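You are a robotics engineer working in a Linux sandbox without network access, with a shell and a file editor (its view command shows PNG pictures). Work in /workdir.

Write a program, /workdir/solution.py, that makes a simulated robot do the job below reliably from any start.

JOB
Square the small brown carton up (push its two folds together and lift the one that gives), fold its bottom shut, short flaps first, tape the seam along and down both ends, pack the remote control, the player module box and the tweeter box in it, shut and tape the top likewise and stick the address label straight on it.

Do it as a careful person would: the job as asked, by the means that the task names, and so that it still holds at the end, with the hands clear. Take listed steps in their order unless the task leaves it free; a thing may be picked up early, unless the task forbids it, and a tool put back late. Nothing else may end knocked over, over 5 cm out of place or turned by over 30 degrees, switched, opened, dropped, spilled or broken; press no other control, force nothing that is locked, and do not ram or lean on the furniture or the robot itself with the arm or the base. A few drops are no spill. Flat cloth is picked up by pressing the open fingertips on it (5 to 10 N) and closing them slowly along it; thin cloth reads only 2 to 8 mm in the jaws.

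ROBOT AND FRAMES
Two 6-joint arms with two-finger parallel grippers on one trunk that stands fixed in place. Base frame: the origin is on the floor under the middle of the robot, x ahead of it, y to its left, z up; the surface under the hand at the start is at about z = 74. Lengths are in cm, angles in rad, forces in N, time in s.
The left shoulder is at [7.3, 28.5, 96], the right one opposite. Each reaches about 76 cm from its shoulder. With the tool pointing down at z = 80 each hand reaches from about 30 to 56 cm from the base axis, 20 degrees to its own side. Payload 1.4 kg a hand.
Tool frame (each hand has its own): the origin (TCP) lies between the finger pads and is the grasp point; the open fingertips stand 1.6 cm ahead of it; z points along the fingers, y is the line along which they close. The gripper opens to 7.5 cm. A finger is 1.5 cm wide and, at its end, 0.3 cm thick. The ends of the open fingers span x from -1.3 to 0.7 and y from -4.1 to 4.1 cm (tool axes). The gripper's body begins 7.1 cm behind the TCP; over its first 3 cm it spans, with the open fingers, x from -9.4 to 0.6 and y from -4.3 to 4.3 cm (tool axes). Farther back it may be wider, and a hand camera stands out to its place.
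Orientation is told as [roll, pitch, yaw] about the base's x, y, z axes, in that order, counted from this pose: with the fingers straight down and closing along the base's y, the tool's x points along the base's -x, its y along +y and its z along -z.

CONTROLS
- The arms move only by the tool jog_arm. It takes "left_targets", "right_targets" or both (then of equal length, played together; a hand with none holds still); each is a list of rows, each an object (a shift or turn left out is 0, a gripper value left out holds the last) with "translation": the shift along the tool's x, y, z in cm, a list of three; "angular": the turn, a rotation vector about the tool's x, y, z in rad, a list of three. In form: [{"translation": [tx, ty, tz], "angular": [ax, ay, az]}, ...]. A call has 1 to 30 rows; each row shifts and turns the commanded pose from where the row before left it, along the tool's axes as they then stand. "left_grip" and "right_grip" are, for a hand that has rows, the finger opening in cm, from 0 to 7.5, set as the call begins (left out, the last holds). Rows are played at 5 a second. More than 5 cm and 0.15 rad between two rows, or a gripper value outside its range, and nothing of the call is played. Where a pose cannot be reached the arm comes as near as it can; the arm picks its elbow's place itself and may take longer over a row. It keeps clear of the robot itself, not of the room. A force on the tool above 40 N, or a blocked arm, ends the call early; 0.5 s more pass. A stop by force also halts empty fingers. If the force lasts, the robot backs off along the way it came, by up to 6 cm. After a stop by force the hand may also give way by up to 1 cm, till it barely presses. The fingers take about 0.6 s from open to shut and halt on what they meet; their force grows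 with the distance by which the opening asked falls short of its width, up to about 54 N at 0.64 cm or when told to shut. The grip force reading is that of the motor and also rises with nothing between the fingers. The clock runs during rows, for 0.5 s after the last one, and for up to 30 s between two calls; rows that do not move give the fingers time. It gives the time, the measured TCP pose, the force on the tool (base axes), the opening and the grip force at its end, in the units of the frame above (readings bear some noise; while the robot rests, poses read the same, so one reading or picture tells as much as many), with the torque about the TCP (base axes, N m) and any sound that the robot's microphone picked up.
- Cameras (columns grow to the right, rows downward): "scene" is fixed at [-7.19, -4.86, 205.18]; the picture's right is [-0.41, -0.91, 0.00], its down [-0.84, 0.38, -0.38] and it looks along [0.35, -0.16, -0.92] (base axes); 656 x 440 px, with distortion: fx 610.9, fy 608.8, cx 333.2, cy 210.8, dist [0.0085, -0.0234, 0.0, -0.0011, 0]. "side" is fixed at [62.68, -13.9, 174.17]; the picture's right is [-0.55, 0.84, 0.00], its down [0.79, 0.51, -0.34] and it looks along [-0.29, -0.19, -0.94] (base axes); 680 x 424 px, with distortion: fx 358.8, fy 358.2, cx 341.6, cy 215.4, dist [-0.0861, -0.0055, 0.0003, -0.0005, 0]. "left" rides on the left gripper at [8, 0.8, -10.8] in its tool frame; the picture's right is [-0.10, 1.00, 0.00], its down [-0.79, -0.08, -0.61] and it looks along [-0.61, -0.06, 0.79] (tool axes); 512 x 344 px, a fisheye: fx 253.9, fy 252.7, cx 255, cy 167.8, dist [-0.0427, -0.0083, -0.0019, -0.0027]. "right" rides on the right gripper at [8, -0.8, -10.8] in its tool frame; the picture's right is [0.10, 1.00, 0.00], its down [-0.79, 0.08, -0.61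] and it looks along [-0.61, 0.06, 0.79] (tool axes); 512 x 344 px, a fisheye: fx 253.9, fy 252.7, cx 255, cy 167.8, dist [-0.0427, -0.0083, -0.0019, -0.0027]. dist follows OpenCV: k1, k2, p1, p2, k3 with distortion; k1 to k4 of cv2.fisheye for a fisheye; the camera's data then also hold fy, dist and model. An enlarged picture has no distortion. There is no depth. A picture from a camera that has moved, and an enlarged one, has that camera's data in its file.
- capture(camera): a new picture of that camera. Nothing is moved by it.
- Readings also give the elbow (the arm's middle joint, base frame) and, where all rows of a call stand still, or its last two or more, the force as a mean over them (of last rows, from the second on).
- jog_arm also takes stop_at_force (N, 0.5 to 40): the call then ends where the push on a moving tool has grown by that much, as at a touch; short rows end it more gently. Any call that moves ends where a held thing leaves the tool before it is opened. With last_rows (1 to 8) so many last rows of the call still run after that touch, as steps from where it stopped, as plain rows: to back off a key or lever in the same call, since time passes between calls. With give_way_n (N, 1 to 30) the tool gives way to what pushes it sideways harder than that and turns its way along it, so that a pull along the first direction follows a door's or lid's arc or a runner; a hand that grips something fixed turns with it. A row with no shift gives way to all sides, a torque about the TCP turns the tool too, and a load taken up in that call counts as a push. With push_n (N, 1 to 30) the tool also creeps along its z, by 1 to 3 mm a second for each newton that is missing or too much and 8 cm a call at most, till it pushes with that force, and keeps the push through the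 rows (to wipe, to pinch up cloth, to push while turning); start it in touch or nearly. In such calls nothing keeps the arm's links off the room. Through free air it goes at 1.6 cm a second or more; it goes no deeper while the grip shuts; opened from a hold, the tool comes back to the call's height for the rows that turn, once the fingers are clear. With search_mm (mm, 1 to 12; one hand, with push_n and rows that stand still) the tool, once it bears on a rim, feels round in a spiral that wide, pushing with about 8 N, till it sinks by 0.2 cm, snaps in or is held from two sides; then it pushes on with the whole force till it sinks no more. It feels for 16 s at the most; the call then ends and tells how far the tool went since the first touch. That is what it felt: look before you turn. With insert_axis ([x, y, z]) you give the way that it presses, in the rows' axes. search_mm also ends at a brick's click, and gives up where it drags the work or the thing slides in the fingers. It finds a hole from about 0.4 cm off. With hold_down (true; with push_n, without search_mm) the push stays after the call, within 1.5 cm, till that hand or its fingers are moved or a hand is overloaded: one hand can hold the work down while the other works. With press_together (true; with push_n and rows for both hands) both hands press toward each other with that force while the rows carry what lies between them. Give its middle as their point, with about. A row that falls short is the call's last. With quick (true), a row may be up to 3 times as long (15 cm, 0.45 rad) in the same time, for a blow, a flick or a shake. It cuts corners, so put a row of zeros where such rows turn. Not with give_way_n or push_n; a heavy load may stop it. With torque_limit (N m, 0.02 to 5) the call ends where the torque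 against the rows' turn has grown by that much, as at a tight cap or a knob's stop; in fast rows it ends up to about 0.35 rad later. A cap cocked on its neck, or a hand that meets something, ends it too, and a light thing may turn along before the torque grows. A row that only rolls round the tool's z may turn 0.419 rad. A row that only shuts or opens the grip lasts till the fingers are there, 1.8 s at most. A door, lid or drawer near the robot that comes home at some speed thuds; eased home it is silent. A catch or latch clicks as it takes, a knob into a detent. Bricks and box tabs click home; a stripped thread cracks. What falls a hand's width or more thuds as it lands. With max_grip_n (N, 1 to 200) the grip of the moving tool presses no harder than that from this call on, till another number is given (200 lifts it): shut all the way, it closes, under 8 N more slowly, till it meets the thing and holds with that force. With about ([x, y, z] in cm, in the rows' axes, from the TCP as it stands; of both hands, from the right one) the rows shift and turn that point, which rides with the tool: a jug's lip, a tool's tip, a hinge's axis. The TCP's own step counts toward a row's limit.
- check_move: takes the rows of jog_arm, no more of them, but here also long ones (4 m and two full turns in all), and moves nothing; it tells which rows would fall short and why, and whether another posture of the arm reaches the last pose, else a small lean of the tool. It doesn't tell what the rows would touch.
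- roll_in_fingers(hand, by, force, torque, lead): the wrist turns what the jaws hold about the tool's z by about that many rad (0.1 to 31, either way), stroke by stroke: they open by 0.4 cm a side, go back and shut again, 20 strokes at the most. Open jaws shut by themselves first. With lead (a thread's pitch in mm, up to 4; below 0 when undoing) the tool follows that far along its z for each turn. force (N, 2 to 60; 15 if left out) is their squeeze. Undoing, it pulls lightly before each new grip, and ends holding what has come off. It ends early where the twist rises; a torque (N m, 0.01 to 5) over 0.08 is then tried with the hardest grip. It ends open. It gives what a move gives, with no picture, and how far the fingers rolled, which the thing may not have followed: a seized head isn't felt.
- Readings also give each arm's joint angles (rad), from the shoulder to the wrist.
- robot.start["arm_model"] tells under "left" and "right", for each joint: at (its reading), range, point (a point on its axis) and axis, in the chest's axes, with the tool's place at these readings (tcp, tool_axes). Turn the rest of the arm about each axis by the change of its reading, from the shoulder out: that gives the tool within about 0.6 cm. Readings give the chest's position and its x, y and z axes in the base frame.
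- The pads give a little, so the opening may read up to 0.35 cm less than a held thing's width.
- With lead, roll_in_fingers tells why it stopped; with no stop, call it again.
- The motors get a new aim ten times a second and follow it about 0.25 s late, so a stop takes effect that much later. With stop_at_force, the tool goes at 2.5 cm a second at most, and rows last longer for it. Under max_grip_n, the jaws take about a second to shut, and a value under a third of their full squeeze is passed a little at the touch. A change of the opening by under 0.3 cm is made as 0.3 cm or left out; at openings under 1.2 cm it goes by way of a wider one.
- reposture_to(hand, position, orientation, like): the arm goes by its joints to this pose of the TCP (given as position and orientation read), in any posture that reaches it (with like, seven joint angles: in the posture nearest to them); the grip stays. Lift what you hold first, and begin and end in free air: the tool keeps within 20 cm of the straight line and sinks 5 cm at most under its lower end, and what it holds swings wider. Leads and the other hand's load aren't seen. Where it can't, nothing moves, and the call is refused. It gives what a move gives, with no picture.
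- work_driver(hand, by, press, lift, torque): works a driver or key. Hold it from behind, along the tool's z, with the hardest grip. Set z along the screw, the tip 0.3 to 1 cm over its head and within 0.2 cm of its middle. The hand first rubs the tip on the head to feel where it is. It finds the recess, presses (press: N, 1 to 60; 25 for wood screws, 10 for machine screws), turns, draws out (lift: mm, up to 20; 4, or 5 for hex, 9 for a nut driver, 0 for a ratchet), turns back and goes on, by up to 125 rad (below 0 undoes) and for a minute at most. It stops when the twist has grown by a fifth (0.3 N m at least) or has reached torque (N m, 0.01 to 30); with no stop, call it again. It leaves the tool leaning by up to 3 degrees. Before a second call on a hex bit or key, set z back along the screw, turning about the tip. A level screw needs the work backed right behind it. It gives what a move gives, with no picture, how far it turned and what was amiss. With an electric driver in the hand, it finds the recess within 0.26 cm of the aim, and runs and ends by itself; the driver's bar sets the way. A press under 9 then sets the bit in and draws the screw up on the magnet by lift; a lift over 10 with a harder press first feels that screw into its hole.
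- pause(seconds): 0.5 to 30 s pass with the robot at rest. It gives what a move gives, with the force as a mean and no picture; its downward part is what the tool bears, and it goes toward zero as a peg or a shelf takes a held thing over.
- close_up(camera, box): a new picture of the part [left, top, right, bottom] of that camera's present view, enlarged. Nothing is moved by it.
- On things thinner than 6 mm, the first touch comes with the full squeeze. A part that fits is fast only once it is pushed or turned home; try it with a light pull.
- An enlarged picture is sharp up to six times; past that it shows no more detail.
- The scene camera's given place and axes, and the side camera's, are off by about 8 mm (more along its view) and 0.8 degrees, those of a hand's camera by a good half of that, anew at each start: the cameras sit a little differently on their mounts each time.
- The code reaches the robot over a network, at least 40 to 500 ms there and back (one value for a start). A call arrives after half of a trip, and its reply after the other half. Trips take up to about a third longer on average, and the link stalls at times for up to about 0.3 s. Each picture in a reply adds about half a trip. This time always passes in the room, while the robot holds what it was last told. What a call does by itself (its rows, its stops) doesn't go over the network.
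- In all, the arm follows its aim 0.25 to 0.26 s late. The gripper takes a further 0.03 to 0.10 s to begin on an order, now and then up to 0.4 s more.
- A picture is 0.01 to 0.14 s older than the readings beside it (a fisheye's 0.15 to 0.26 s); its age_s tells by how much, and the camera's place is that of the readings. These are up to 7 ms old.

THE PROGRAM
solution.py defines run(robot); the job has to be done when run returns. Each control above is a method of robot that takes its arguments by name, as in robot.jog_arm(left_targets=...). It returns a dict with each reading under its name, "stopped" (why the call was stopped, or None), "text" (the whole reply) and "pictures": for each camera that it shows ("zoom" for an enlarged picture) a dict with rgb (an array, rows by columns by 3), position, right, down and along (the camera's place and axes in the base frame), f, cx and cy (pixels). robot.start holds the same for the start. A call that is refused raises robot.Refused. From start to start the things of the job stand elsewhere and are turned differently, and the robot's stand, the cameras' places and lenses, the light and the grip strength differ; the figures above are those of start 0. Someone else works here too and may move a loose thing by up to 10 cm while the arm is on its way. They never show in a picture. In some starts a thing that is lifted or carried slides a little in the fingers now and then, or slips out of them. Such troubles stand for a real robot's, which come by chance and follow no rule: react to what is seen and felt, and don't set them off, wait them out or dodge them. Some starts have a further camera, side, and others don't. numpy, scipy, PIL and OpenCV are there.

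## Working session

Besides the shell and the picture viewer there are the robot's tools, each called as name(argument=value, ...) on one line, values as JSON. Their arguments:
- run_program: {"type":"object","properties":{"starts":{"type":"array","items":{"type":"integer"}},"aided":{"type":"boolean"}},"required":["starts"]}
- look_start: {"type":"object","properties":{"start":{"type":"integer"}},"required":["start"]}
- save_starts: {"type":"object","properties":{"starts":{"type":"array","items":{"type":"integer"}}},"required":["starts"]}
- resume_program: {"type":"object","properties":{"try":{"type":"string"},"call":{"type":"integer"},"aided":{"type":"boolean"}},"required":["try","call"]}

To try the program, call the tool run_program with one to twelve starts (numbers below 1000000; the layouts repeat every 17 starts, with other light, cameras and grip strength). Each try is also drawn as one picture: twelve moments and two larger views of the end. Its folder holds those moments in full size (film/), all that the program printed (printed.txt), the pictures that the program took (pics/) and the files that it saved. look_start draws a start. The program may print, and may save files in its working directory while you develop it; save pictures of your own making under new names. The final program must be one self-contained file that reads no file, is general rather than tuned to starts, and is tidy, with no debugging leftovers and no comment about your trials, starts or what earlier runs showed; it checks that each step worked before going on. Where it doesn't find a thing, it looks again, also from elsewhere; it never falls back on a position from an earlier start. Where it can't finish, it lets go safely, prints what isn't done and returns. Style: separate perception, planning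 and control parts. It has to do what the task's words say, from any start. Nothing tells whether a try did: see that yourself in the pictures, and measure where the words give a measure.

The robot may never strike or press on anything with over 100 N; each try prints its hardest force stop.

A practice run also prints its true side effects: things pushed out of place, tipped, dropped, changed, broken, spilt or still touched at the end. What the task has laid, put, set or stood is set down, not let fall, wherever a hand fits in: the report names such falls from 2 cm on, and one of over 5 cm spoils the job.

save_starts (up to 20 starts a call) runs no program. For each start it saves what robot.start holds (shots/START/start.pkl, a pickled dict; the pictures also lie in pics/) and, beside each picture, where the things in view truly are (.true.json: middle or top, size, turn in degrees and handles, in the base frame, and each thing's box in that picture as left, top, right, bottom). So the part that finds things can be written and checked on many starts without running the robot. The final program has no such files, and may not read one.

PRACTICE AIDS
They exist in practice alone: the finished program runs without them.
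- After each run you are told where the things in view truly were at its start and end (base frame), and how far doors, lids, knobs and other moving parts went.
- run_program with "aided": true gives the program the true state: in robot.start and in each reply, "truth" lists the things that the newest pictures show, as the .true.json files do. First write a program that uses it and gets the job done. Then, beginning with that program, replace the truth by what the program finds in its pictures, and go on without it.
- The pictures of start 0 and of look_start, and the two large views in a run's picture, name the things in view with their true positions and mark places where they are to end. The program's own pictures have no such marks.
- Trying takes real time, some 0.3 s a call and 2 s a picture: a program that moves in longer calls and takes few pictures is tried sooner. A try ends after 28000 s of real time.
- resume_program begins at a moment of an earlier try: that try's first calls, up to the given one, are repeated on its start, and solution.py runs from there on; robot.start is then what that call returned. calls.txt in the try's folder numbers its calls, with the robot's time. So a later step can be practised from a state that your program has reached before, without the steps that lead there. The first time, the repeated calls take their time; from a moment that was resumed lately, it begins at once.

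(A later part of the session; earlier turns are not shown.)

run_program(starts=[15,24,22,20,30,51,53,60,65,66,58,61], aided=true)

```text
start 15: the program ran to its end; ended at 1996 s after 1430 calls; force stops 1, the hardest at 40 N; side effects: pk carton right is still touched; pk carton left is still touched; picture: runs/073_start15/film.png
truly, at the start (base frame, cm): small brown carton middle [25.0, -25.4, 74.2], turned -127.0 degrees; remote control middle [37.1, -13.5, 74.9], turned -136.0 degrees; small brown carton inside top [21.7, -22.8, 81.3], turned -127.0 degrees; player module box middle [29.7, -3.7, 75.4], turned -137.0 degrees; tweeter box middle [42.3, -5.2, 75.8], turned -125.0 degrees; address label middle [49.8, -10.9, 81.5], turned -142.0 degrees; small brown carton left top flap middle [33.2, -27.8, 74.8], turned to 0.0 degrees (shut 90.0, open 0.0); small brown carton front top flap middle [31.7, -30.4, 74.2], turned to 0.0 degrees (shut 90.0, open 0.0); small brown carton left wall middle [26.8, -23.0, 74.8], turned to 2.0 degrees (shut 90.0, open 0.0); small brown carton back top flap middle [23.3, -41.6, 75.1], turned to 0.0 degrees (shut 90.0, open 0.0); small brown carton back wall middle [16.6, -36.6, 75.1], turned to 178.0 degrees (shut 90.0, open 0.0); small brown carton left bottom flap middle [20.5, -18.2, 74.8], turned to 0.0 degrees (shut 90.0, open 0.0); small brown carton front bottom flap middle [18.3, -20.3, 74.2], turned to 0.0 degrees (shut 90.0, open 0.0); small brown carton back bottom flap middle [9.9, -31.5, 75.1], turned to 0.0 degrees (shut 90.0, open 0.0); carton leaflet middle [31.6, -58.6, 87.3], turned -139.0 degrees; label feeder middle [51.8, -13.5, 77.7], turned -142.0 degrees
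truly, at the end (base frame, cm): small brown carton middle [41.9, -23.4, 86.3], turned 89.0 degrees; remote control middle [68.9, -25.0, 74.9], turned -62.0 degrees; small brown carton inside top [35.6, -23.6, 91.7], turned 89.0 degrees; player module box middle [56.9, -33.4, 75.4], turned -91.0 degrees; tweeter box middle [42.1, 11.9, 75.8], turned -121.0 degrees; address label middle [49.8, -10.9, 81.5], turned -142.0 degrees; small brown carton right wall middle [35.0, -13.0, 88.3], turned to 89.3 degrees (shut 90.0, open 0.0); small brown carton left wall middle [34.5, -33.4, 87.0], turned to 89.3 degrees (shut 90.0, open 0.0); small brown carton left top flap middle [33.1, -32.8, 79.1], turned to 0.9 degrees (shut 90.0, open 0.0); small brown carton right top flap middle [33.6, -12.5, 80.4], turned to -0.1 degrees (shut 90.0, open 0.0); small brown carton right bottom flap middle [35.7, -16.9, 92.4], turned to 89.5 degrees (shut 90.0, open 0.0); small brown carton left bottom flap middle [35.5, -30.1, 91.6], turned to 89.5 degrees (shut 90.0, open 0.0); small brown carton back wall middle [27.7, -23.0, 88.9], turned to 90.7 degrees (shut 90.0, open 0.0); small brown carton back bottom flap middle [32.1, -23.4, 93.1], turned to 88.0 degrees (shut 90.0, open 0.0); small brown carton back top flap middle [26.3, -22.5, 80.7], turned to 0.1 degrees (shut 90.0, open 0.0); small brown carton front bottom flap middle [39.2, -23.7, 91.8], turned to 88.0 degrees (shut 90.0, open 0.0)
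truly, parts that move: small brown carton left top flap turns from 90 (shut) to 0 (open) degrees: 0 at the start, 0 to 1.5 on the way, 0.9 at the end; small brown carton front top flap turns from 90 (shut) to 0 (open) degrees: 0 at the start, -0.5 to 3.1 on the way, 0.2 at the end; small brown carton left wall turns from 90 (shut) to 0 (open) degrees: 2 at the start, 2 to 135 on the way, 89.3 at the end; small brown carton back top flap turns from 90 (shut) to 0 (open) degrees: 0 at the start, -0.7 to 1.4 on the way, 0.1 at the end; small brown carton back wall turns from 90 (shut) to 0 (open) degrees: 178 at the start, 45 to 178 on the way, 90.7 at the end; small brown carton left bottom flap turns from 90 (shut) to 0 (open) degrees: 0 at the start, 0 to 130.9 on the way, 89.5 at the end; small brown carton front bottom flap turns from 90 (shut) to 0 (open) degrees: 0 at the start, -0.5 to 90.3 on the way, 88 at the end; small brown carton back bottom flap turns from 90 (shut) to 0 (open) degrees: 0 at the start, -6.8 to 90.4 on the way, 88 at the end

start 24: the program ran to its end; ended at 1641 s after 1096 calls; force stops 0; side effects: none; picture: runs/073_start24/film.png
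truly, at the start (base frame, cm): small brown carton middle [23.8, -21.7, 74.2], turned -123.0 degrees; remote control middle [48.5, -17.2, 74.9], turned -143.0 degrees; small brown carton inside top [20.3, -19.4, 81.3], turned -123.0 degrees; player module box middle [49.4, 7.7, 75.4], turned -43.0 degrees; tweeter box middle [33.3, -6.3, 75.8], turned 35.0 degrees; address label middle [52.7, -6.1, 81.5], turned -136.0 degrees; small brown carton left top flap middle [32.2, -23.6, 74.8], turned to 0.0 degrees (shut 90.0, open 0.0); small brown carton front top flap middle [30.9, -26.3, 74.2], turned to 0.0 degrees (shut 90.0, open 0.0); carton leaflet middle [50.6, -45.7, 87.3], turned -127.0 degrees; small brown carton back top flap middle [23.2, -38.0, 75.1], turned to 0.0 degrees (shut 90.0, open 0.0); small brown carton left wall middle [25.5, -19.2, 74.8], turned to 2.0 degrees (shut 90.0, open 0.0); small brown carton left bottom flap middle [18.8, -14.9, 74.8], turned to 0.0 degrees (shut 90.0, open 0.0); small brown carton back wall middle [16.2, -33.5, 75.1], turned to 178.0 degrees (shut 90.0, open 0.0); small brown carton front bottom flap middle [16.8, -17.2, 74.2], turned to 0.0 degrees (shut 90.0, open 0.0); label feeder middle [55.0, -8.5, 77.7], turned -136.0 degrees; small brown carton back bottom flap middle [9.2, -28.9, 75.1], turned to 0.0 degrees (shut 90.0, open 0.0)
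truly, at the end (base frame, cm): small brown carton middle [42.6, -17.0, 79.0], turned -82.0 degrees; address label middle [32.9, -18.5, 84.0], turned -169.0 degrees; small brown carton back top flap middle [31.9, -18.7, 83.8], turned to 90.3 degrees (shut 90.0, open 0.0); small brown carton right top flap middle [36.4, -24.7, 83.4], turned to 90.0 degrees (shut 90.0, open 0.0); small brown carton front top flap middle [39.1, -17.5, 83.8], turned to 90.3 degrees (shut 90.0, open 0.0); small brown carton left top flap middle [34.5, -11.6, 83.4], turned to 90.0 degrees (shut 90.0, open 0.0); small brown carton back wall middle [28.4, -19.2, 79.0], turned to 90.6 degrees (shut 90.0, open 0.0); small brown carton right wall middle [37.0, -28.2, 79.0], turned to 89.4 degrees (shut 90.0, open 0.0); small brown carton left wall middle [34.0, -8.0, 79.0], turned to 89.4 degrees (shut 90.0, open 0.0); carton leaflet middle [50.6, -45.7, 87.3], turned -127.0 degrees; label feeder middle [54.6, -8.9, 77.7], turned -136.0 degrees; red tape gun middle [2.2, -48.4, 76.9], turned -14.0 degrees
truly, parts that move: small brown carton left top flap turns from 90 (shut) to 0 (open) degrees: 0 at the start, 0 to 115 on the way, 90 at the end; small brown carton front top flap turns from 90 (shut) to 0 (open) degrees: 0 at the start, -2 to 90.4 on the way, 90.3 at the end; small brown carton back top flap turns from 90 (shut) to 0 (open) degrees: 0 at the start, -11.5 to 90.3 on the way, 90.3 at the end; small brown carton left wall turns from 90 (shut) to 0 (open) degrees: 2 at the start, 2 to 135 on the way, 89.4 at the end; small brown carton left bottom flap turns from 90 (shut) to 0 (open) degrees: 0 at the start, -1 to 129.9 on the way, 89.7 at the end; small brown carton back wall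 turns from 90 (shut) to 0 (open) degrees: 178 at the start, 45 to 178 on the way, 90.6 at the end; small brown carton front bottom flap turns from 90 (shut) to 0 (open) degrees: 0 at the start, -1.1 to 90.3 on the way, 90 at the end; small brown carton back bottom flap turns from 90 (shut) to 0 (open) degrees: 0 at the start, -10.5 to 90.4 on the way, 90 at the end

start 22: the program ran to its end; ended at 1546 s after 1102 calls; force stops 0; side effects: none; picture: runs/073_start22/film.png
truly, at the start (base frame, cm): remote control middle [47.7, -1.6, 74.9], turned 30.0 degrees; small brown carton inside top [29.1, -7.1, 81.3], turned -149.0 degrees; player module box middle [47.4, 18.5, 75.4], turned -122.0 degrees; tweeter box middle [51.8, 6.7, 75.8], turned -21.0 degrees; address label middle [66.7, 1.8, 81.5], turned -153.0 degrees; small brown carton left wall middle [33.9, -9.1, 74.8], turned to 2.0 degrees (shut 90.0, open 0.0); small brown carton left top flap middle [38.0, -16.0, 74.8], turned to 0.0 degrees (shut 90.0, open 0.0); small brown carton front top flap middle [35.6, -17.8, 74.2], turned to 0.0 degrees (shut 90.0, open 0.0); small brown carton back wall middle [19.3, -17.9, 75.1], turned to 178.0 degrees (shut 90.0, open 0.0); small brown carton back top flap middle [23.7, -25.1, 75.1], turned to 0.0 degrees (shut 90.0, open 0.0); small brown carton left bottom flap middle [29.7, -2.3, 74.8], turned to 0.0 degrees (shut 90.0, open 0.0); small brown carton front bottom flap middle [27.0, -3.5, 74.2], turned to 0.0 degrees (shut 90.0, open 0.0); small brown carton right top flap middle [20.9, -26.3, 74.4], turned to -0.0 degrees (shut 90.0, open 0.0); small brown carton back bottom flap middle [15.0, -10.7, 75.1], turned to 0.0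 degrees (shut 90.0, open 0.0); carton leaflet middle [50.0, -35.8, 87.3], turned -128.0 degrees; label feeder middle [68.2, -1.1, 77.7], turned -153.0 degrees
truly, at the end (base frame, cm): small brown carton middle [46.9, -2.6, 79.0], turned -81.0 degrees; address label middle [42.6, -3.8, 84.0], turned -174.0 degrees; small brown carton back top flap middle [36.2, -4.5, 83.8], turned to 90.3 degrees (shut 90.0, open 0.0); small brown carton right top flap middle [40.7, -10.3, 83.4], turned to 90.0 degrees (shut 90.0, open 0.0); small brown carton front top flap middle [43.3, -3.1, 83.8], turned to 90.3 degrees (shut 90.0, open 0.0); small brown carton back wall middle [32.7, -5.0, 79.0], turned to 91.1 degrees (shut 90.0, open 0.0); small brown carton left top flap middle [38.9, 2.8, 83.4], turned to 90.0 degrees (shut 90.0, open 0.0); small brown carton right wall middle [41.3, -13.9, 79.0], turned to 88.9 degrees (shut 90.0, open 0.0); small brown carton back bottom flap middle [36.2, -4.5, 74.2], turned to 90.0 degrees (shut 90.0, open 0.0); small brown carton left wall middle [38.3, 6.3, 79.0], turned to 88.9 degrees (shut 90.0, open 0.0); carton leaflet middle [50.0, -35.8, 87.3], turned -128.0 degrees
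truly, parts that move: small brown carton left wall turns from 90 (shut) to 0 (open) degrees: 2 at the start, 2 to 135 on the way, 88.9 at the end; small brown carton left top flap turns from 90 (shut) to 0 (open) degrees: 0 at the start, 0 to 113.5 on the way, 90 at the end; small brown carton front top flap turns from 90 (shut) to 0 (open) degrees: 0 at the start, 0 to 90.3 on the way, 90.3 at the end; small brown carton back wall turns from 90 (shut) to 0 (open) degrees: 178 at the start, 45 to 178 on the way, 91.1 at the end; small brown carton back top flap turns from 90 (shut) to 0 (open) degrees: 0 at the start, -12 to 90.4 on the way, 90.3 at the end; small brown carton left bottom flap turns from 90 (shut) to 0 (open) degrees: 0 at the start, 0 to 122 on the way, 89.7 at the end; small brown carton front bottom flap turns from 90 (shut) to 0 (open) degrees: 0 at the start, -0.2 to 90.4 on the way, 90 at the end; small brown carton right top flap turns from 90 (shut) to 0 (open) degrees: -0 at the start, -0.1 to 115.3 on the way, 90 at the end

start 20: the program ran to its end; ended at 1632 s after 1033 calls; force stops 1, the hardest at 40 N; side effects: none; picture: runs/073_start20/film.png
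truly, at the start (base frame, cm): remote control middle [50.2, -2.2, 74.9], turned 154.0 degrees; small brown carton inside top [28.0, -27.2, 81.3], turned -128.0 degrees; player module box middle [51.5, -24.2, 75.4], turned -39.0 degrees; tweeter box middle [37.8, -10.9, 75.8], turned -35.0 degrees; address label middle [62.4, -16.9, 81.5], turned -120.0 degrees; small brown carton back top flap middle [29.4, -45.9, 75.1], turned to 0.0 degrees (shut 90.0, open 0.0); small brown carton back wall middle [22.8, -40.8, 75.1], turned to 178.0 degrees (shut 90.0, open 0.0); small brown carton front top flap middle [37.9, -34.8, 74.2], turned to 0.0 degrees (shut 90.0, open 0.0); small brown carton left top flap middle [39.5, -32.2, 74.8], turned to 0.0 degrees (shut 90.0, open 0.0); small brown carton left wall middle [33.1, -27.3, 74.8], turned to 2.0 degrees (shut 90.0, open 0.0); small brown carton back bottom flap middle [16.1, -35.7, 75.1], turned to 0.0 degrees (shut 90.0, open 0.0); small brown carton front bottom flap middle [24.6, -24.6, 74.2], turned to 0.0 degrees (shut 90.0, open 0.0); small brown carton left bottom flap middle [26.8, -22.5, 74.8], turned to 0.0 degrees (shut 90.0, open 0.0); carton leaflet middle [55.5, -58.3, 87.3], turned -134.0 degrees; red tape gun middle [12.0, -69.8, 76.9], turned -50.0 degrees; label feeder middle [65.2, -18.5, 77.7], turned -120.0 degrees
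truly, at the end (base frame, cm): small brown carton middle [48.2, -25.4, 79.0], turned -97.0 degrees; address label middle [44.4, -24.9, 84.0], turned 175.0 degrees; small brown carton back top flap middle [37.4, -24.3, 83.8], turned to 90.3 degrees (shut 90.0, open 0.0); small brown carton right top flap middle [40.2, -31.3, 83.4], turned to 90.0 degrees (shut 90.0, open 0.0); small brown carton front top flap middle [44.6, -25.0, 83.8], turned to 90.3 degrees (shut 90.0, open 0.0); small brown carton back wall middle [33.9, -23.9, 79.0], turned to 90.6 degrees (shut 90.0, open 0.0); small brown carton left top flap middle [41.8, -18.1, 83.4], turned to 90.0 degrees (shut 90.0, open 0.0); small brown carton right wall middle [39.9, -34.8, 79.0], turned to 89.4 degrees (shut 90.0, open 0.0); small brown carton left wall middle [42.2, -14.6, 79.0], turned to 89.4 degrees (shut 90.0, open 0.0); label feeder middle [65.2, -18.5, 77.7], turned -120.0 degrees; carton leaflet middle [55.5, -58.3, 87.3], turned -134.0 degrees
truly, parts that move: small brown carton back top flap turns from 90 (shut) to 0 (open) degrees: 0 at the start, -11.1 to 90.3 on the way, 90.3 at the end; small brown carton back wall turns from 90 (shut) to 0 (open) degrees: 178 at the start, 45 to 178 on the way, 90.6 at the end; small brown carton front top flap turns from 90 (shut) to 0 (open) degrees: 0 at the start, -0.7 to 90.4 on the way, 90.3 at the end; small brown carton left top flap turns from 90 (shut) to 0 (open) degrees: 0 at the start, 0 to 115.9 on the way, 90 at the end; small brown carton left wall turns from 90 (shut) to 0 (open) degrees: 2 at the start, 2 to 135 on the way, 89.4 at the end; small brown carton back bottom flap turns from 90 (shut) to 0 (open) degrees: 0 at the start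, -10.8 to 90.4 on the way, 90 at the end; small brown carton front bottom flap turns from 90 (shut) to 0 (open) degrees: 0 at the start, -2.2 to 90.4 on the way, 90 at the end; small brown carton left bottom flap turns from 90 (shut) to 0 (open) degrees: 0 at the start, 0 to 128.9 on the way, 89.7 at the end

start 30: the program ran to its end; ended at 1336 s after 979 calls; force stops 0; side effects: none; picture: runs/073_start30/film.png
truly, at the start (base frame, cm): remote control middle [49.3, -3.3, 74.9], turned 35.0 degrees; small brown carton inside top [38.9, -20.3, 81.3], turned -116.0 degrees; player module box middle [54.9, 6.9, 75.4], turned 176.0 degrees; tweeter box middle [67.2, 10.1, 75.8], turned -76.0 degrees; address label middle [70.3, -0.8, 81.5], turned -118.0 degrees; small brown carton back bottom flap middle [29.1, -31.1, 75.1], turned to 0.0 degrees (shut 90.0, open 0.0); small brown carton back wall middle [36.6, -34.7, 75.1], turned to 178.0 degrees (shut 90.0, open 0.0); small brown carton front bottom flap middle [35.2, -18.5, 74.2], turned to 0.0 degrees (shut 90.0, open 0.0); small brown carton left bottom flap middle [36.8, -15.9, 74.8], turned to 0.0 degrees (shut 90.0, open 0.0); small brown carton left wall middle [44.0, -19.4, 74.8], turned to 2.0 degrees (shut 90.0, open 0.0); small brown carton back top flap middle [44.2, -38.4, 75.1], turned to 0.0 degrees (shut 90.0, open 0.0); small brown carton front top flap middle [50.3, -25.8, 74.2], turned to 0.0 degrees (shut 90.0, open 0.0); small brown carton left top flap middle [51.2, -22.9, 74.8], turned to 0.0 degrees (shut 90.0, open 0.0); red tape gun middle [17.7, -51.4, 76.9], turned -17.0 degrees; carton leaflet middle [52.1, -55.2, 87.3], turned -125.0 degrees
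truly, at the end (base frame, cm): small brown carton middle [47.2, -18.4, 79.0], turned -96.0 degrees; address label middle [36.8, -16.8, 84.0], turned 174.0 degrees; small brown carton back top flap middle [36.5, -17.4, 83.8], turned to 90.3 degrees (shut 90.0, open 0.0); small brown carton right top flap middle [39.4, -24.3, 83.4], turned to 90.0 degrees (shut 90.0, open 0.0); small brown carton front top flap middle [43.7, -18.1, 83.8], turned to 90.3 degrees (shut 90.0, open 0.0); small brown carton back wall middle [32.9, -17.0, 79.0], turned to 90.2 degrees (shut 90.0, open 0.0); small brown carton left top flap middle [40.7, -11.1, 83.4], turned to 90.0 degrees (shut 90.0, open 0.0); small brown carton right wall middle [39.0, -27.9, 79.0], turned to 89.8 degrees (shut 90.0, open 0.0); small brown carton left wall middle [41.1, -7.6, 79.0], turned to 89.8 degrees (shut 90.0, open 0.0); red tape gun middle [19.0, -51.0, 76.9], turned 8.0 degrees; carton leaflet middle [52.1, -55.2, 87.3], turned -125.0 degrees
truly, parts that move: small brown carton back bottom flap turns from 90 (shut) to 0 (open) degrees: 0 at the start, -12.3 to 90.4 on the way, 90 at the end; small brown carton back wall turns from 90 (shut) to 0 (open) degrees: 178 at the start, 45 to 178 on the way, 90.2 at the end; small brown carton front bottom flap turns from 90 (shut) to 0 (open) degrees: 0 at the start, -0.4 to 90.3 on the way, 90 at the end; small brown carton left bottom flap turns from 90 (shut) to 0 (open) degrees: 0 at the start, 0 to 131.1 on the way, 89.7 at the end; small brown carton left wall turns from 90 (shut) to 0 (open) degrees: 2 at the start, 2 to 135 on the way, 89.8 at the end; small brown carton back top flap turns from 90 (shut) to 0 (open) degrees: 0 at the start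, -11.7 to 90.3 on the way, 90.3 at the end; small brown carton front top flap turns from 90 (shut) to 0 (open) degrees: 0 at the start, -1.9 to 90.3 on the way, 90.3 at the end; small brown carton left top flap turns from 90 (shut) to 0 (open) degrees: 0 at the start, 0 to 117.2 on the way, 90 at the end

start 51: the program ran to its end; ended at 1064 s after 745 calls; force stops 1, the hardest at 40 N; side effects: none; picture: runs/073_start51/film.png
truly, at the start (base frame, cm): small brown carton middle [29.0, -20.1, 74.2], turned -108.0 degrees; remote control middle [52.7, -26.6, 74.9], turned 166.0 degrees; small brown carton inside top [25.0, -18.8, 81.3], turned -108.0 degrees; player module box middle [52.0, -10.0, 75.4], turned 14.0 degrees; tweeter box middle [40.9, -7.2, 75.8], turned -176.0 degrees; address label middle [69.0, -8.2, 81.5], turned -141.0 degrees; small brown carton back top flap middle [32.6, -36.0, 75.1], turned to 0.0 degrees (shut 90.0, open 0.0); small brown carton back wall middle [24.6, -33.4, 75.1], turned to 178.0 degrees (shut 90.0, open 0.0); small brown carton front top flap middle [36.9, -22.7, 74.2], turned to 0.0 degrees (shut 90.0, open 0.0); small brown carton left top flap middle [37.5, -19.7, 74.8], turned to 0.0 degrees (shut 90.0, open 0.0); small brown carton left wall middle [29.9, -17.2, 74.8], turned to 2.0 degrees (shut 90.0, open 0.0); small brown carton left bottom flap middle [22.3, -14.7, 74.8], turned to 0.0 degrees (shut 90.0, open 0.0); small brown carton back bottom flap middle [16.6, -30.7, 75.1], turned to 0.0 degrees (shut 90.0, open 0.0); small brown carton front bottom flap middle [21.0, -17.5, 74.2], turned to 0.0 degrees (shut 90.0, open 0.0); red tape gun middle [14.3, -51.4, 76.9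], turned -26.0 degrees; carton leaflet middle [56.1, -52.1, 87.3], turned -128.0 degrees
truly, at the end (base frame, cm): small brown carton middle [51.0, -28.3, 80.1], turned -52.0 degrees; remote control middle [45.4, -46.2, 74.9], turned 144.0 degrees; small brown carton inside top [45.7, -33.1, 75.9], turned -52.0 degrees; player module box middle [65.9, -23.6, 75.4], turned -31.0 degrees; tweeter box middle [53.6, 9.2, 75.8], turned -120.0 degrees; address label middle [69.0, -8.2, 81.5], turned -141.0 degrees; small brown carton back top flap middle [39.3, -36.7, 88.5], turned to -1.3 degrees (shut 90.0, open 0.0); small brown carton right top flap middle [51.3, -40.2, 89.3], turned to -3.7 degrees (shut 90.0, open 0.0); small brown carton right wall middle [51.7, -40.8, 81.3], turned to 88.2 degrees (shut 90.0, open 0.0); small brown carton back wall middle [39.9, -37.4, 80.1], turned to 91.8 degrees (shut 90.0, open 0.0); carton leaflet middle [56.9, -52.7, 87.3], turned -128.0 degrees; small brown carton front top flap middle [50.4, -27.5, 88.4], turned to 1.1 degrees (shut 90.0, open 0.0); small brown carton left top flap middle [38.7, -24.1, 86.9], turned to -0.4 degrees (shut 90.0, open 0.0); small brown carton right bottom flap middle [49.8, -38.5, 76.5], turned to 89.7 degrees (shut 90.0, open 0.0); small brown carton back bottom flap middle [43.1, -35.7, 75.4], turned to 90.0 degrees (shut 90.0, open 0.0); small brown carton left wall middle [39.3, -24.9, 78.9], turned to 88.2 degrees (shut 90.0, open 0.0)
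truly, parts that move: small brown carton back top flap turns from 90 (shut) to 0 (open) degrees: 0 at the start, -11.5 to 3.5 on the way, -1.3 at the end; small brown carton back wall turns from 90 (shut) to 0 (open) degrees: 178 at the start, 45 to 178 on the way, 91.8 at the end; small brown carton front top flap turns from 90 (shut) to 0 (open) degrees: 0 at the start, -1.5 to 4.1 on the way, 1.1 at the end; small brown carton left top flap turns from 90 (shut) to 0 (open) degrees: 0 at the start, -0.4 to 5 on the way, -0.4 at the end; small brown carton left wall turns from 90 (shut) to 0 (open) degrees: 2 at the start, 2 to 135 on the way, 88.2 at the end; small brown carton left bottom flap turns from 90 (shut) to 0 (open) degrees: 0 at the start, 0 to 123.8 on the way, 89.7 at the end; small brown carton back bottom flap turns from 90 (shut) to 0 (open) degrees: 0 at the start, -11.1 to 90.3 on the way, 90 at the end; small brown carton front bottom flap turns from 90 (shut) to 0 (open) degrees: 0 at the start, -1.2 to 90.4 on the way, 90 at the end

start 53: the program ran to its end; ended at 1634 s after 1339 calls; force stops 1, the hardest at 40 N; side effects: none; picture: runs/073_start53/film.png
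truly, at the start (base frame, cm): small brown carton middle [25.4, 3.5, 74.2], turned -82.0 degrees; remote control middle [48.9, 15.4, 74.9], turned 88.0 degrees; small brown carton inside top [21.2, 2.8, 81.3], turned -82.0 degrees; player module box middle [38.6, 40.5, 75.4], turned 109.0 degrees; tweeter box middle [31.4, 21.9, 75.8], turned 38.0 degrees; address label middle [48.4, 37.5, 81.5], turned -86.0 degrees; small brown carton left wall middle [25.0, 6.4, 74.8], turned to 2.0 degrees (shut 90.0, open 0.0); small brown carton left top flap middle [32.9, 7.6, 74.8], turned to 0.0 degrees (shut 90.0, open 0.0); small brown carton front top flap middle [33.7, 4.7, 74.2], turned to 0.0 degrees (shut 90.0, open 0.0); small brown carton left bottom flap middle [17.1, 5.3, 74.8], turned to 0.0 degrees (shut 90.0, open 0.0); small brown carton front bottom flap middle [17.1, 2.2, 74.2], turned to 0.0 degrees (shut 90.0, open 0.0); small brown carton back wall middle [27.4, -10.4, 75.1], turned to 178.0 degrees (shut 90.0, open 0.0); small brown carton back top flap middle [35.7, -9.2, 75.1], turned to 0.0 degrees (shut 90.0, open 0.0); small brown carton back bottom flap middle [19.2, -11.6, 75.1], turned to 0.0 degrees (shut 90.0, open 0.0); label feeder middle [51.7, 37.7, 77.7], turned -86.0 degrees; red tape gun middle [35.4, -36.9, 76.9], turned 6.0 degrees
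truly, at the end (base frame, cm): small brown carton middle [47.2, -14.0, 79.0], turned -93.0 degrees; address label middle [37.2, -13.0, 84.0], turned 177.0 degrees; small brown carton back top flap middle [36.4, -13.6, 83.8], turned to 90.3 degrees (shut 90.0, open 0.0); small brown carton right top flap middle [39.7, -20.3, 83.4], turned to 90.0 degrees (shut 90.0, open 0.0); small brown carton front top flap middle [43.7, -13.8, 83.8], turned to 90.2 degrees (shut 90.0, open 0.0); small brown carton back wall middle [32.9, -13.4, 79.0], turned to 90.4 degrees (shut 90.0, open 0.0); small brown carton left top flap middle [40.3, -7.1, 83.4], turned to 90.0 degrees (shut 90.0, open 0.0); small brown carton right wall middle [39.6, -23.9, 79.0], turned to 89.6 degrees (shut 90.0, open 0.0); small brown carton left wall middle [40.5, -3.5, 79.0], turned to 89.6 degrees (shut 90.0, open 0.0); red tape gun middle [31.6, -45.5, 76.9], turned 21.0 degrees; carton leaflet middle [68.9, -9.2, 87.3], turned -97.0 degrees
truly, parts that move: small brown carton left wall turns from 90 (shut) to 0 (open) degrees: 2 at the start, 2 to 135 on the way, 89.6 at the end; small brown carton left top flap turns from 90 (shut) to 0 (open) degrees: 0 at the start, 0 to 115.9 on the way, 90 at the end; small brown carton front top flap turns from 90 (shut) to 0 (open) degrees: 0 at the start, -1.3 to 90.4 on the way, 90.2 at the end; small brown carton left bottom flap turns from 90 (shut) to 0 (open) degrees: 0 at the start, 0 to 125.7 on the way, 89.7 at the end; small brown carton front bottom flap turns from 90 (shut) to 0 (open) degrees: 0 at the start, -0.8 to 90.4 on the way, 90 at the end; small brown carton back wall turns from 90 (shut) to 0 (open) degrees: 178 at the start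, 45 to 178 on the way, 90.4 at the end; small brown carton back top flap turns from 90 (shut) to 0 (open) degrees: 0 at the start, -11.8 to 90.3 on the way, 90.3 at the end; small brown carton back bottom flap turns from 90 (shut) to 0 (open) degrees: 0 at the start, -12.6 to 90.4 on the way, 90 at the end

start 60: the program ran to its end; ended at 1317 s after 1001 calls; force stops 0; side effects: none; picture: runs/073_start60/film.png
truly, at the start (base frame, cm): small brown carton middle [28.5, 2.3, 74.2], turned -72.0 degrees; remote control middle [39.7, 21.6, 74.9], turned -40.0 degrees; small brown carton inside top [24.5, 1.0, 81.3], turned -72.0 degrees; player module box middle [23.8, 25.6, 75.4], turned 112.0 degrees; tweeter box middle [32.1, 33.9, 75.8], turned -91.0 degrees; address label middle [44.6, 37.2, 81.5], turned -62.0 degrees; small brown carton left wall middle [27.6, 5.2, 74.8], turned to 2.0 degrees (shut 90.0, open 0.0); small brown carton left bottom flap middle [20.0, 2.7, 74.8], turned to 0.0 degrees (shut 90.0, open 0.0); small brown carton front bottom flap middle [20.5, -0.3, 74.2], turned to 0.0 degrees (shut 90.0, open 0.0); small brown carton left top flap middle [35.2, 7.7, 74.8], turned to 0.0 degrees (shut 90.0, open 0.0); small brown carton front top flap middle [36.5, 4.9, 74.2], turned to 0.0 degrees (shut 90.0, open 0.0); small brown carton back wall middle [32.9, -11.0, 75.1], turned to 178.0 degrees (shut 90.0, open 0.0); small brown carton back bottom flap middle [24.9, -13.6, 75.1], turned to 0.0 degrees (shut 90.0, open 0.0); small brown carton back top flap middle [40.9, -8.3, 75.1], turned to 0.0 degrees (shut 90.0, open 0.0); label feeder middle [47.5, 38.8, 77.7], turned -62.0 degrees; carton leaflet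 middle [66.4, -3.6, 87.3], turned -80.0 degrees
truly, at the end (base frame, cm): small brown carton middle [47.1, -15.9, 79.0], turned -92.0 degrees; address label middle [36.4, -15.3, 84.0], turned 179.0 degrees; small brown carton back top flap middle [36.3, -15.5, 83.8], turned to 90.3 degrees (shut 90.0, open 0.0); small brown carton right top flap middle [39.7, -22.2, 83.4], turned to 90.0 degrees (shut 90.0, open 0.0); small brown carton front top flap middle [43.6, -15.7, 83.8], turned to 90.3 degrees (shut 90.0, open 0.0); small brown carton back wall middle [32.8, -15.4, 79.0], turned to 90.4 degrees (shut 90.0, open 0.0); small brown carton left top flap middle [40.2, -9.0, 83.4], turned to 90.0 degrees (shut 90.0, open 0.0); small brown carton right wall middle [39.5, -25.8, 79.0], turned to 89.6 degrees (shut 90.0, open 0.0); small brown carton left wall middle [40.4, -5.4, 79.0], turned to 89.6 degrees (shut 90.0, open 0.0); red tape gun middle [39.3, -47.6, 76.9], turned 29.0 degrees; carton leaflet middle [66.4, -3.6, 87.3], turned -80.0 degrees; label feeder middle [47.5, 38.8, 77.7], turned -62.0 degrees
truly, parts that move: small brown carton left wall turns from 90 (shut) to 0 (open) degrees: 2 at the start, 2 to 135 on the way, 89.6 at the end; small brown carton left bottom flap turns from 90 (shut) to 0 (open) degrees: 0 at the start, 0 to 125.9 on the way, 89.7 at the end; small brown carton front bottom flap turns from 90 (shut) to 0 (open) degrees: 0 at the start, -0.8 to 90.3 on the way, 90 at the end; small brown carton left top flap turns from 90 (shut) to 0 (open) degrees: 0 at the start, 0 to 116 on the way, 90 at the end; small brown carton front top flap turns from 90 (shut) to 0 (open) degrees: 0 at the start, 0 to 90.3 on the way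, 90.3 at the end; small brown carton back wall turns from 90 (shut) to 0 (open) degrees: 178 at the start, 45 to 178 on the way, 90.4 at the end; small brown carton back bottom flap turns from 90 (shut) to 0 (open) degrees: 0 at the start, -11.9 to 90.4 on the way, 90 at the end; small brown carton back top flap turns from 90 (shut) to 0 (open) degrees: 0 at the start, -12.2 to 90.4 on the way, 90.3 at the end

start 65: the program ran to its end; ended at 1243 s after 1061 calls; force stops 0; side effects: none; picture: runs/073_start65/film.png
truly, at the start (base frame, cm): remote control middle [44.6, -6.1, 74.9], turned 78.0 degrees; small brown carton inside top [34.0, -22.9, 81.3], turned -165.0 degrees; player module box middle [53.2, 6.9, 75.4], turned 43.0 degrees; tweeter box middle [56.1, -20.3, 75.8], turned 43.0 degrees; address label middle [67.5, -22.5, 81.5], turned -108.0 degrees; small brown carton back top flap middle [23.8, -38.7, 75.1], turned to 0.0 degrees (shut 90.0, open 0.0); small brown carton front top flap middle [37.3, -35.0, 74.2], turned to 0.0 degrees (shut 90.0, open 0.0); small brown carton left top flap middle [40.1, -33.9, 74.8], turned to 0.0 degrees (shut 90.0, open 0.0); small brown carton right top flap middle [20.8, -39.1, 74.4], turned to -0.0 degrees (shut 90.0, open 0.0); small brown carton back wall middle [21.6, -30.6, 75.1], turned to 178.0 degrees (shut 90.0, open 0.0); small brown carton left wall middle [38.0, -26.1, 74.8], turned to 2.0 degrees (shut 90.0, open 0.0); carton leaflet middle [52.1, -55.7, 87.3], turned -130.0 degrees; small brown carton right wall middle [18.7, -31.4, 74.4], turned to 2.0 degrees (shut 90.0, open 0.0); small brown carton left bottom flap middle [35.9, -18.4, 74.8], turned to 0.0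 degrees (shut 90.0, open 0.0); small brown carton front bottom flap middle [32.9, -18.9, 74.2], turned to 0.0 degrees (shut 90.0, open 0.0); small brown carton back bottom flap middle [19.4, -22.5, 75.1], turned to 0.0 degrees (shut 90.0, open 0.0)
truly, at the end (base frame, cm): small brown carton middle [32.2, -17.5, 79.0], turned 88.0 degrees; remote control middle [43.5, -17.6, 75.7], turned 173.0 degrees; small brown carton inside top [39.4, -17.7, 74.8], turned 88.0 degrees; player module box middle [37.8, -16.3, 76.1], turned 89.0 degrees; tweeter box middle [42.6, -14.0, 78.4], turned 88.0 degrees; address label middle [67.5, -22.5, 81.5], turned -108.0 degrees; small brown carton back top flap middle [45.5, -17.8, 87.2], turned to 17.6 degrees (shut 90.0, open 0.0); small brown carton right top flap middle [39.7, -11.0, 83.8], turned to 83.5 degrees (shut 90.0, open 0.0); small brown carton right wall middle [39.8, -7.5, 79.0], turned to 89.2 degrees (shut 90.0, open 0.0); small brown carton front top flap middle [34.2, -17.5, 86.8], turned to 33.2 degrees (shut 90.0, open 0.0); small brown carton back wall middle [46.6, -17.8, 79.0], turned to 90.8 degrees (shut 90.0, open 0.0); small brown carton right bottom flap middle [39.7, -11.0, 74.5], turned to 89.7 degrees (shut 90.0, open 0.0); small brown carton left top flap middle [39.1, -24.3, 83.7], turned to 85.8 degrees (shut 90.0, open 0.0); small brown carton back bottom flap middle [43.0, -17.7, 74.2], turned to 90.0 degrees (shut 90.0, open 0.0); small brown carton front bottom flap middle [35.8, -17.6, 74.2], turned to 90.0 degrees (shut 90.0, open 0.0); small brown carton left wall middle [39.0, -27.8, 79.0], turned to 89.2 degrees (shut 90.0, open 0.0)
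truly, parts that move: small brown carton back top flap turns from 90 (shut) to 0 (open) degrees: 0 at the start, -12.6 to 34.6 on the way, 17.6 at the end; small brown carton front top flap turns from 90 (shut) to 0 (open) degrees: 0 at the start, 0 to 61.5 on the way, 33.2 at the end; small brown carton left top flap turns from 90 (shut) to 0 (open) degrees: 0 at the start, 0 to 119.4 on the way, 85.8 at the end; small brown carton right top flap turns from 90 (shut) to 0 (open) degrees: -0 at the start, -0.1 to 107.1 on the way, 83.5 at the end; small brown carton back wall turns from 90 (shut) to 0 (open) degrees: 178 at the start, 45 to 178 on the way, 90.8 at the end; small brown carton left wall turns from 90 (shut) to 0 (open) degrees: 2 at the start, 2 to 135 on the way, 89.2 at the end; small brown carton right wall turns from 90 (shut) to 0 (open) degrees: 2 at the start, 2 to 135 on the way, 89.2 at the end; small brown carton left bottom flap turns from 90 (shut) to 0 (open) degrees: 0 at the start, 0 to 126.6 on the way, 89.7 at the end

start 66: the program ran to its end; ended at 1059 s after 1238 calls; force stops 0; side effects: none; picture: runs/073_start66/film.png
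truly, at the start (base frame, cm): small brown carton middle [25.0, -25.4, 74.2], turned -127.0 degrees; remote control middle [37.1, -13.5, 74.9], turned -136.0 degrees; small brown carton inside top [21.7, -22.8, 81.3], turned -127.0 degrees; player module box middle [29.7, -3.7, 75.4], turned -137.0 degrees; tweeter box middle [42.3, -5.2, 75.8], turned -125.0 degrees; address label middle [49.8, -10.9, 81.5], turned -142.0 degrees; small brown carton back top flap middle [23.3, -41.6, 75.1], turned to 0.0 degrees (shut 90.0, open 0.0); small brown carton left bottom flap middle [20.5, -18.2, 74.8], turned to 0.0 degrees (shut 90.0, open 0.0); small brown carton back wall middle [16.6, -36.6, 75.1], turned to 178.0 degrees (shut 90.0, open 0.0); small brown carton left wall middle [26.9, -23.0, 74.8], turned to 2.0 degrees (shut 90.0, open 0.0); small brown carton front bottom flap middle [18.3, -20.3, 74.2], turned to 0.0 degrees (shut 90.0, open 0.0); small brown carton front top flap middle [31.7, -30.4, 74.2], turned to 0.0 degrees (shut 90.0, open 0.0); carton leaflet middle [31.6, -58.6, 87.3], turned -139.0 degrees; small brown carton left top flap middle [33.2, -27.8, 74.8], turned to 0.0 degrees (shut 90.0, open 0.0); small brown carton back bottom flap middle [9.9, -31.5, 75.1], turned to 0.0 degrees (shut 90.0, open 0.0); label feeder middle [51.8, -13.5, 77.7], turned -142.0 degrees
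truly, at the end (base frame, cm): small brown carton middle [30.2, -7.3, 74.2], turned -91.0 degrees; remote control middle [56.7, -41.5, 74.9], turned -150.0 degrees; small brown carton inside top [26.0, -7.3, 81.3], turned -91.0 degrees; player module box middle [41.9, 9.5, 75.4], turned -31.0 degrees; tweeter box middle [57.3, -30.0, 75.8], turned -1.0 degrees; address label middle [49.8, -10.9, 81.5], turned -142.0 degrees; small brown carton right wall middle [29.9, -24.3, 74.4], turned to 2.0 degrees (shut 90.0, open 0.0); small brown carton left wall middle [30.2, -4.3, 74.8], turned to 2.0 degrees (shut 90.0, open 0.0); small brown carton right bottom flap middle [21.9, -24.2, 74.4], turned to -0.0 degrees (shut 90.0, open 0.0); small brown carton left bottom flap middle [22.2, -4.2, 74.8], turned to 0.0 degrees (shut 90.0, open 0.0); small brown carton back wall middle [29.9, -21.3, 75.1], turned to 178.0 degrees (shut 90.0, open 0.0); small brown carton left top flap middle [38.2, -4.4, 74.8], turned to 0.0 degrees (shut 90.0, open 0.0); small brown carton right top flap middle [37.9, -24.4, 74.4], turned to -0.1 degrees (shut 90.0, open 0.0); small brown carton back bottom flap middle [21.6, -21.2, 75.1], turned to 0.0 degrees (shut 90.0, open 0.0); small brown carton front bottom flap middle [21.8, -7.2, 74.2], turned to 0.0 degrees (shut 90.0, open 0.0); small brown carton front top flap middle [38.5, -7.5, 74.2], turned to 0.0 degrees (shut 90.0, open 0.0)
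truly, parts that move: small brown carton back top flap turns from 90 (shut) to 0 (open) degrees: 0 at the start, 0 to 0.6 on the way, 0.5 at the end; small brown carton left bottom flap turns from 90 (shut) to 0 (open) degrees: 0 at the start, 0 to 0 on the way, 0 at the end; small brown carton back wall turns from 90 (shut) to 0 (open) degrees: 178 at the start, 178 to 178 on the way, 178 at the end; small brown carton left wall turns from 90 (shut) to 0 (open) degrees: 2 at the start, 2 to 2 on the way, 2 at the end; small brown carton front bottom flap turns from 90 (shut) to 0 (open) degrees: 0 at the start, 0 to 0 on the way, 0 at the end; small brown carton front top flap turns from 90 (shut) to 0 (open) degrees: 0 at the start, 0 to 0 on the way, 0 at the end; small brown carton left top flap turns from 90 (shut) to 0 (open) degrees: 0 at the start, 0 to 0 on the way, 0 at the end; small brown carton back bottom flap turns from 90 (shut) to 0 (open) degrees: 0 at the start, 0 to 0 on the way, 0 at the end

start 58: the program ran to its end; ended at 933 s after 703 calls; force stops 0; side effects: none; picture: runs/073_start58/film.png
truly, at the start (base frame, cm): small brown carton middle [23.8, -21.7, 74.2], turned -123.0 degrees; remote control middle [48.5, -17.2, 74.9], turned -143.0 degrees; small brown carton inside top [20.3, -19.4, 81.3], turned -123.0 degrees; player module box middle [49.4, 7.7, 75.4], turned -43.0 degrees; tweeter box middle [33.3, -6.3, 75.8], turned 35.0 degrees; address label middle [52.7, -6.1, 81.5], turned -136.0 degrees; small brown carton left top flap middle [32.2, -23.6, 74.8], turned to 0.0 degrees (shut 90.0, open 0.0); small brown carton front top flap middle [30.9, -26.3, 74.2], turned to 0.0 degrees (shut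 90.0, open 0.0); carton leaflet middle [50.6, -45.7, 87.3], turned -127.0 degrees; small brown carton left bottom flap middle [18.8, -14.9, 74.8], turned to 0.0 degrees (shut 90.0, open 0.0); small brown carton left wall middle [25.5, -19.2, 74.8], turned to 2.0 degrees (shut 90.0, open 0.0); small brown carton back top flap middle [23.2, -38.0, 75.1], turned to 0.0 degrees (shut 90.0, open 0.0); small brown carton front bottom flap middle [16.8, -17.2, 74.2], turned to 0.0 degrees (shut 90.0, open 0.0); small brown carton back wall middle [16.2, -33.5, 75.1], turned to 178.0 degrees (shut 90.0, open 0.0); label feeder middle [55.0, -8.5, 77.7], turned -136.0 degrees; small brown carton back bottom flap middle [9.2, -28.9, 75.1], turned to 0.0 degrees (shut 90.0, open 0.0)
truly, at the end (base frame, cm): 
truly, parts that move: small brown carton left top flap turns from 90 (shut) to 0 (open) degrees: 0 at the start, 0 to 0 on the way, 0 at the end; small brown carton front top flap turns from 90 (shut) to 0 (open) degrees: 0 at the start, 0 to 0 on the way, 0 at the end; small brown carton left bottom flap turns from 90 (shut) to 0 (open) degrees: 0 at the start, 0 to 0 on the way, 0 at the end; small brown carton left wall turns from 90 (shut) to 0 (open) degrees: 2 at the start, 2 to 2 on the way, 2 at the end; small brown carton back top flap turns from 90 (shut) to 0 (open) degrees: 0 at the start, 0 to 0 on the way, 0 at the end; small brown carton front bottom flap turns from 90 (shut) to 0 (open) degrees: 0 at the start, 0 to 0 on the way, 0 at the end; small brown carton back wall turns from 90 (shut) to 0 (open) degrees: 178 at the start, 178 to 178 on the way, 178 at the end; small brown carton back bottom flap turns from 90 (shut) to 0 (open) degrees: 0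 at the start, 0 to 0 on the way, 0 at the end

start 61: the program ran to its end; ended at 1366 s after 976 calls; force stops 0; side effects: none; picture: runs/073_start61/film.png
truly, at the start (base frame, cm): remote control middle [37.9, -3.1, 74.9], turned -157.0 degrees; small brown carton inside top [30.7, -19.4, 81.3], turned -132.0 degrees; player module box middle [41.9, 11.6, 75.4], turned -128.0 degrees; tweeter box middle [58.4, 5.3, 75.8], turned 177.0 degrees; address label middle [67.4, -4.8, 81.5], turned -148.0 degrees; small brown carton left wall middle [35.8, -19.9, 74.8], turned to 2.0 degrees (shut 90.0, open 0.0); small brown carton left bottom flap middle [29.9, -14.6, 74.8], turned to 0.0 degrees (shut 90.0, open 0.0); small brown carton front bottom flap middle [27.6, -16.6, 74.2], turned to 0.0 degrees (shut 90.0, open 0.0); small brown carton left top flap middle [41.8, -25.3, 74.8], turned to 0.0 degrees (shut 90.0, open 0.0); small brown carton front top flap middle [40.0, -27.8, 74.2], turned to 0.0 degrees (shut 90.0, open 0.0); small brown carton back wall middle [24.5, -32.6, 75.1], turned to 178.0 degrees (shut 90.0, open 0.0); small brown carton back bottom flap middle [18.2, -27.0, 75.1], turned to 0.0 degrees (shut 90.0, open 0.0); small brown carton back top flap middle [30.7, -38.2, 75.1], turned to 0.0 degrees (shut 90.0, open 0.0); small brown carton right wall middle [22.4, -34.8, 74.4], turned to 2.0 degrees (shut 90.0, open 0.0); small brown carton right bottom flap middle [16.5, -29.5, 74.4], turned to -0.0 degrees (shut 90.0, open 0.0); small brown carton right top flap middle [28.4, -40.2, 74.4], turned to -0.0 degrees (shut 90.0, open 0.0)
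truly, at the end (base frame, cm): small brown carton middle [47.2, -15.9, 79.0], turned -92.0 degrees; address label middle [42.7, -16.0, 84.0], turned 174.0 degrees; small brown carton back top flap middle [36.4, -15.6, 83.8], turned to 90.3 degrees (shut 90.0, open 0.0); small brown carton right top flap middle [39.7, -22.3, 83.4], turned to 90.0 degrees (shut 90.0, open 0.0); small brown carton front top flap middle [43.6, -15.8, 83.8], turned to 90.3 degrees (shut 90.0, open 0.0); small brown carton back wall middle [32.8, -15.5, 79.0], turned to 90.7 degrees (shut 90.0, open 0.0); small brown carton left top flap middle [40.3, -9.1, 83.4], turned to 90.0 degrees (shut 90.0, open 0.0); small brown carton right wall middle [39.6, -25.9, 79.0], turned to 89.3 degrees (shut 90.0, open 0.0); small brown carton back bottom flap middle [36.4, -15.6, 74.2], turned to 90.0 degrees (shut 90.0, open 0.0); small brown carton left wall middle [40.4, -5.5, 79.0], turned to 89.3 degrees (shut 90.0, open 0.0); small brown carton front bottom flap middle [43.6, -15.8, 74.2], turned to 90.0 degrees (shut 90.0, open 0.0); carton leaflet middle [58.6, -45.5, 87.3], turned -125.0 degrees
truly, parts that move: small brown carton left wall turns from 90 (shut) to 0 (open) degrees: 2 at the start, 2 to 135 on the way, 89.3 at the end; small brown carton left bottom flap turns from 90 (shut) to 0 (open) degrees: 0 at the start, 0 to 128.4 on the way, 89.7 at the end; small brown carton front bottom flap turns from 90 (shut) to 0 (open) degrees: 0 at the start, -0.8 to 90.4 on the way, 90 at the end; small brown carton left top flap turns from 90 (shut) to 0 (open) degrees: 0 at the start, 0 to 118.5 on the way, 90 at the end; small brown carton front top flap turns from 90 (shut) to 0 (open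) degrees: 0 at the start, -0.3 to 90.3 on the way, 90.3 at the end; small brown carton back wall turns from 90 (shut) to 0 (open) degrees: 178 at the start, 45 to 178 on the way, 90.7 at the end; small brown carton back bottom flap turns from 90 (shut) to 0 (open) degrees: 0 at the start, -10.9 to 90.4 on the way, 90 at the end; small brown carton back top flap turns from 90 (shut) to 0 (open) degrees: 0 at the start, -10.8 to 90.4 on the way, 90.3 at the end
```

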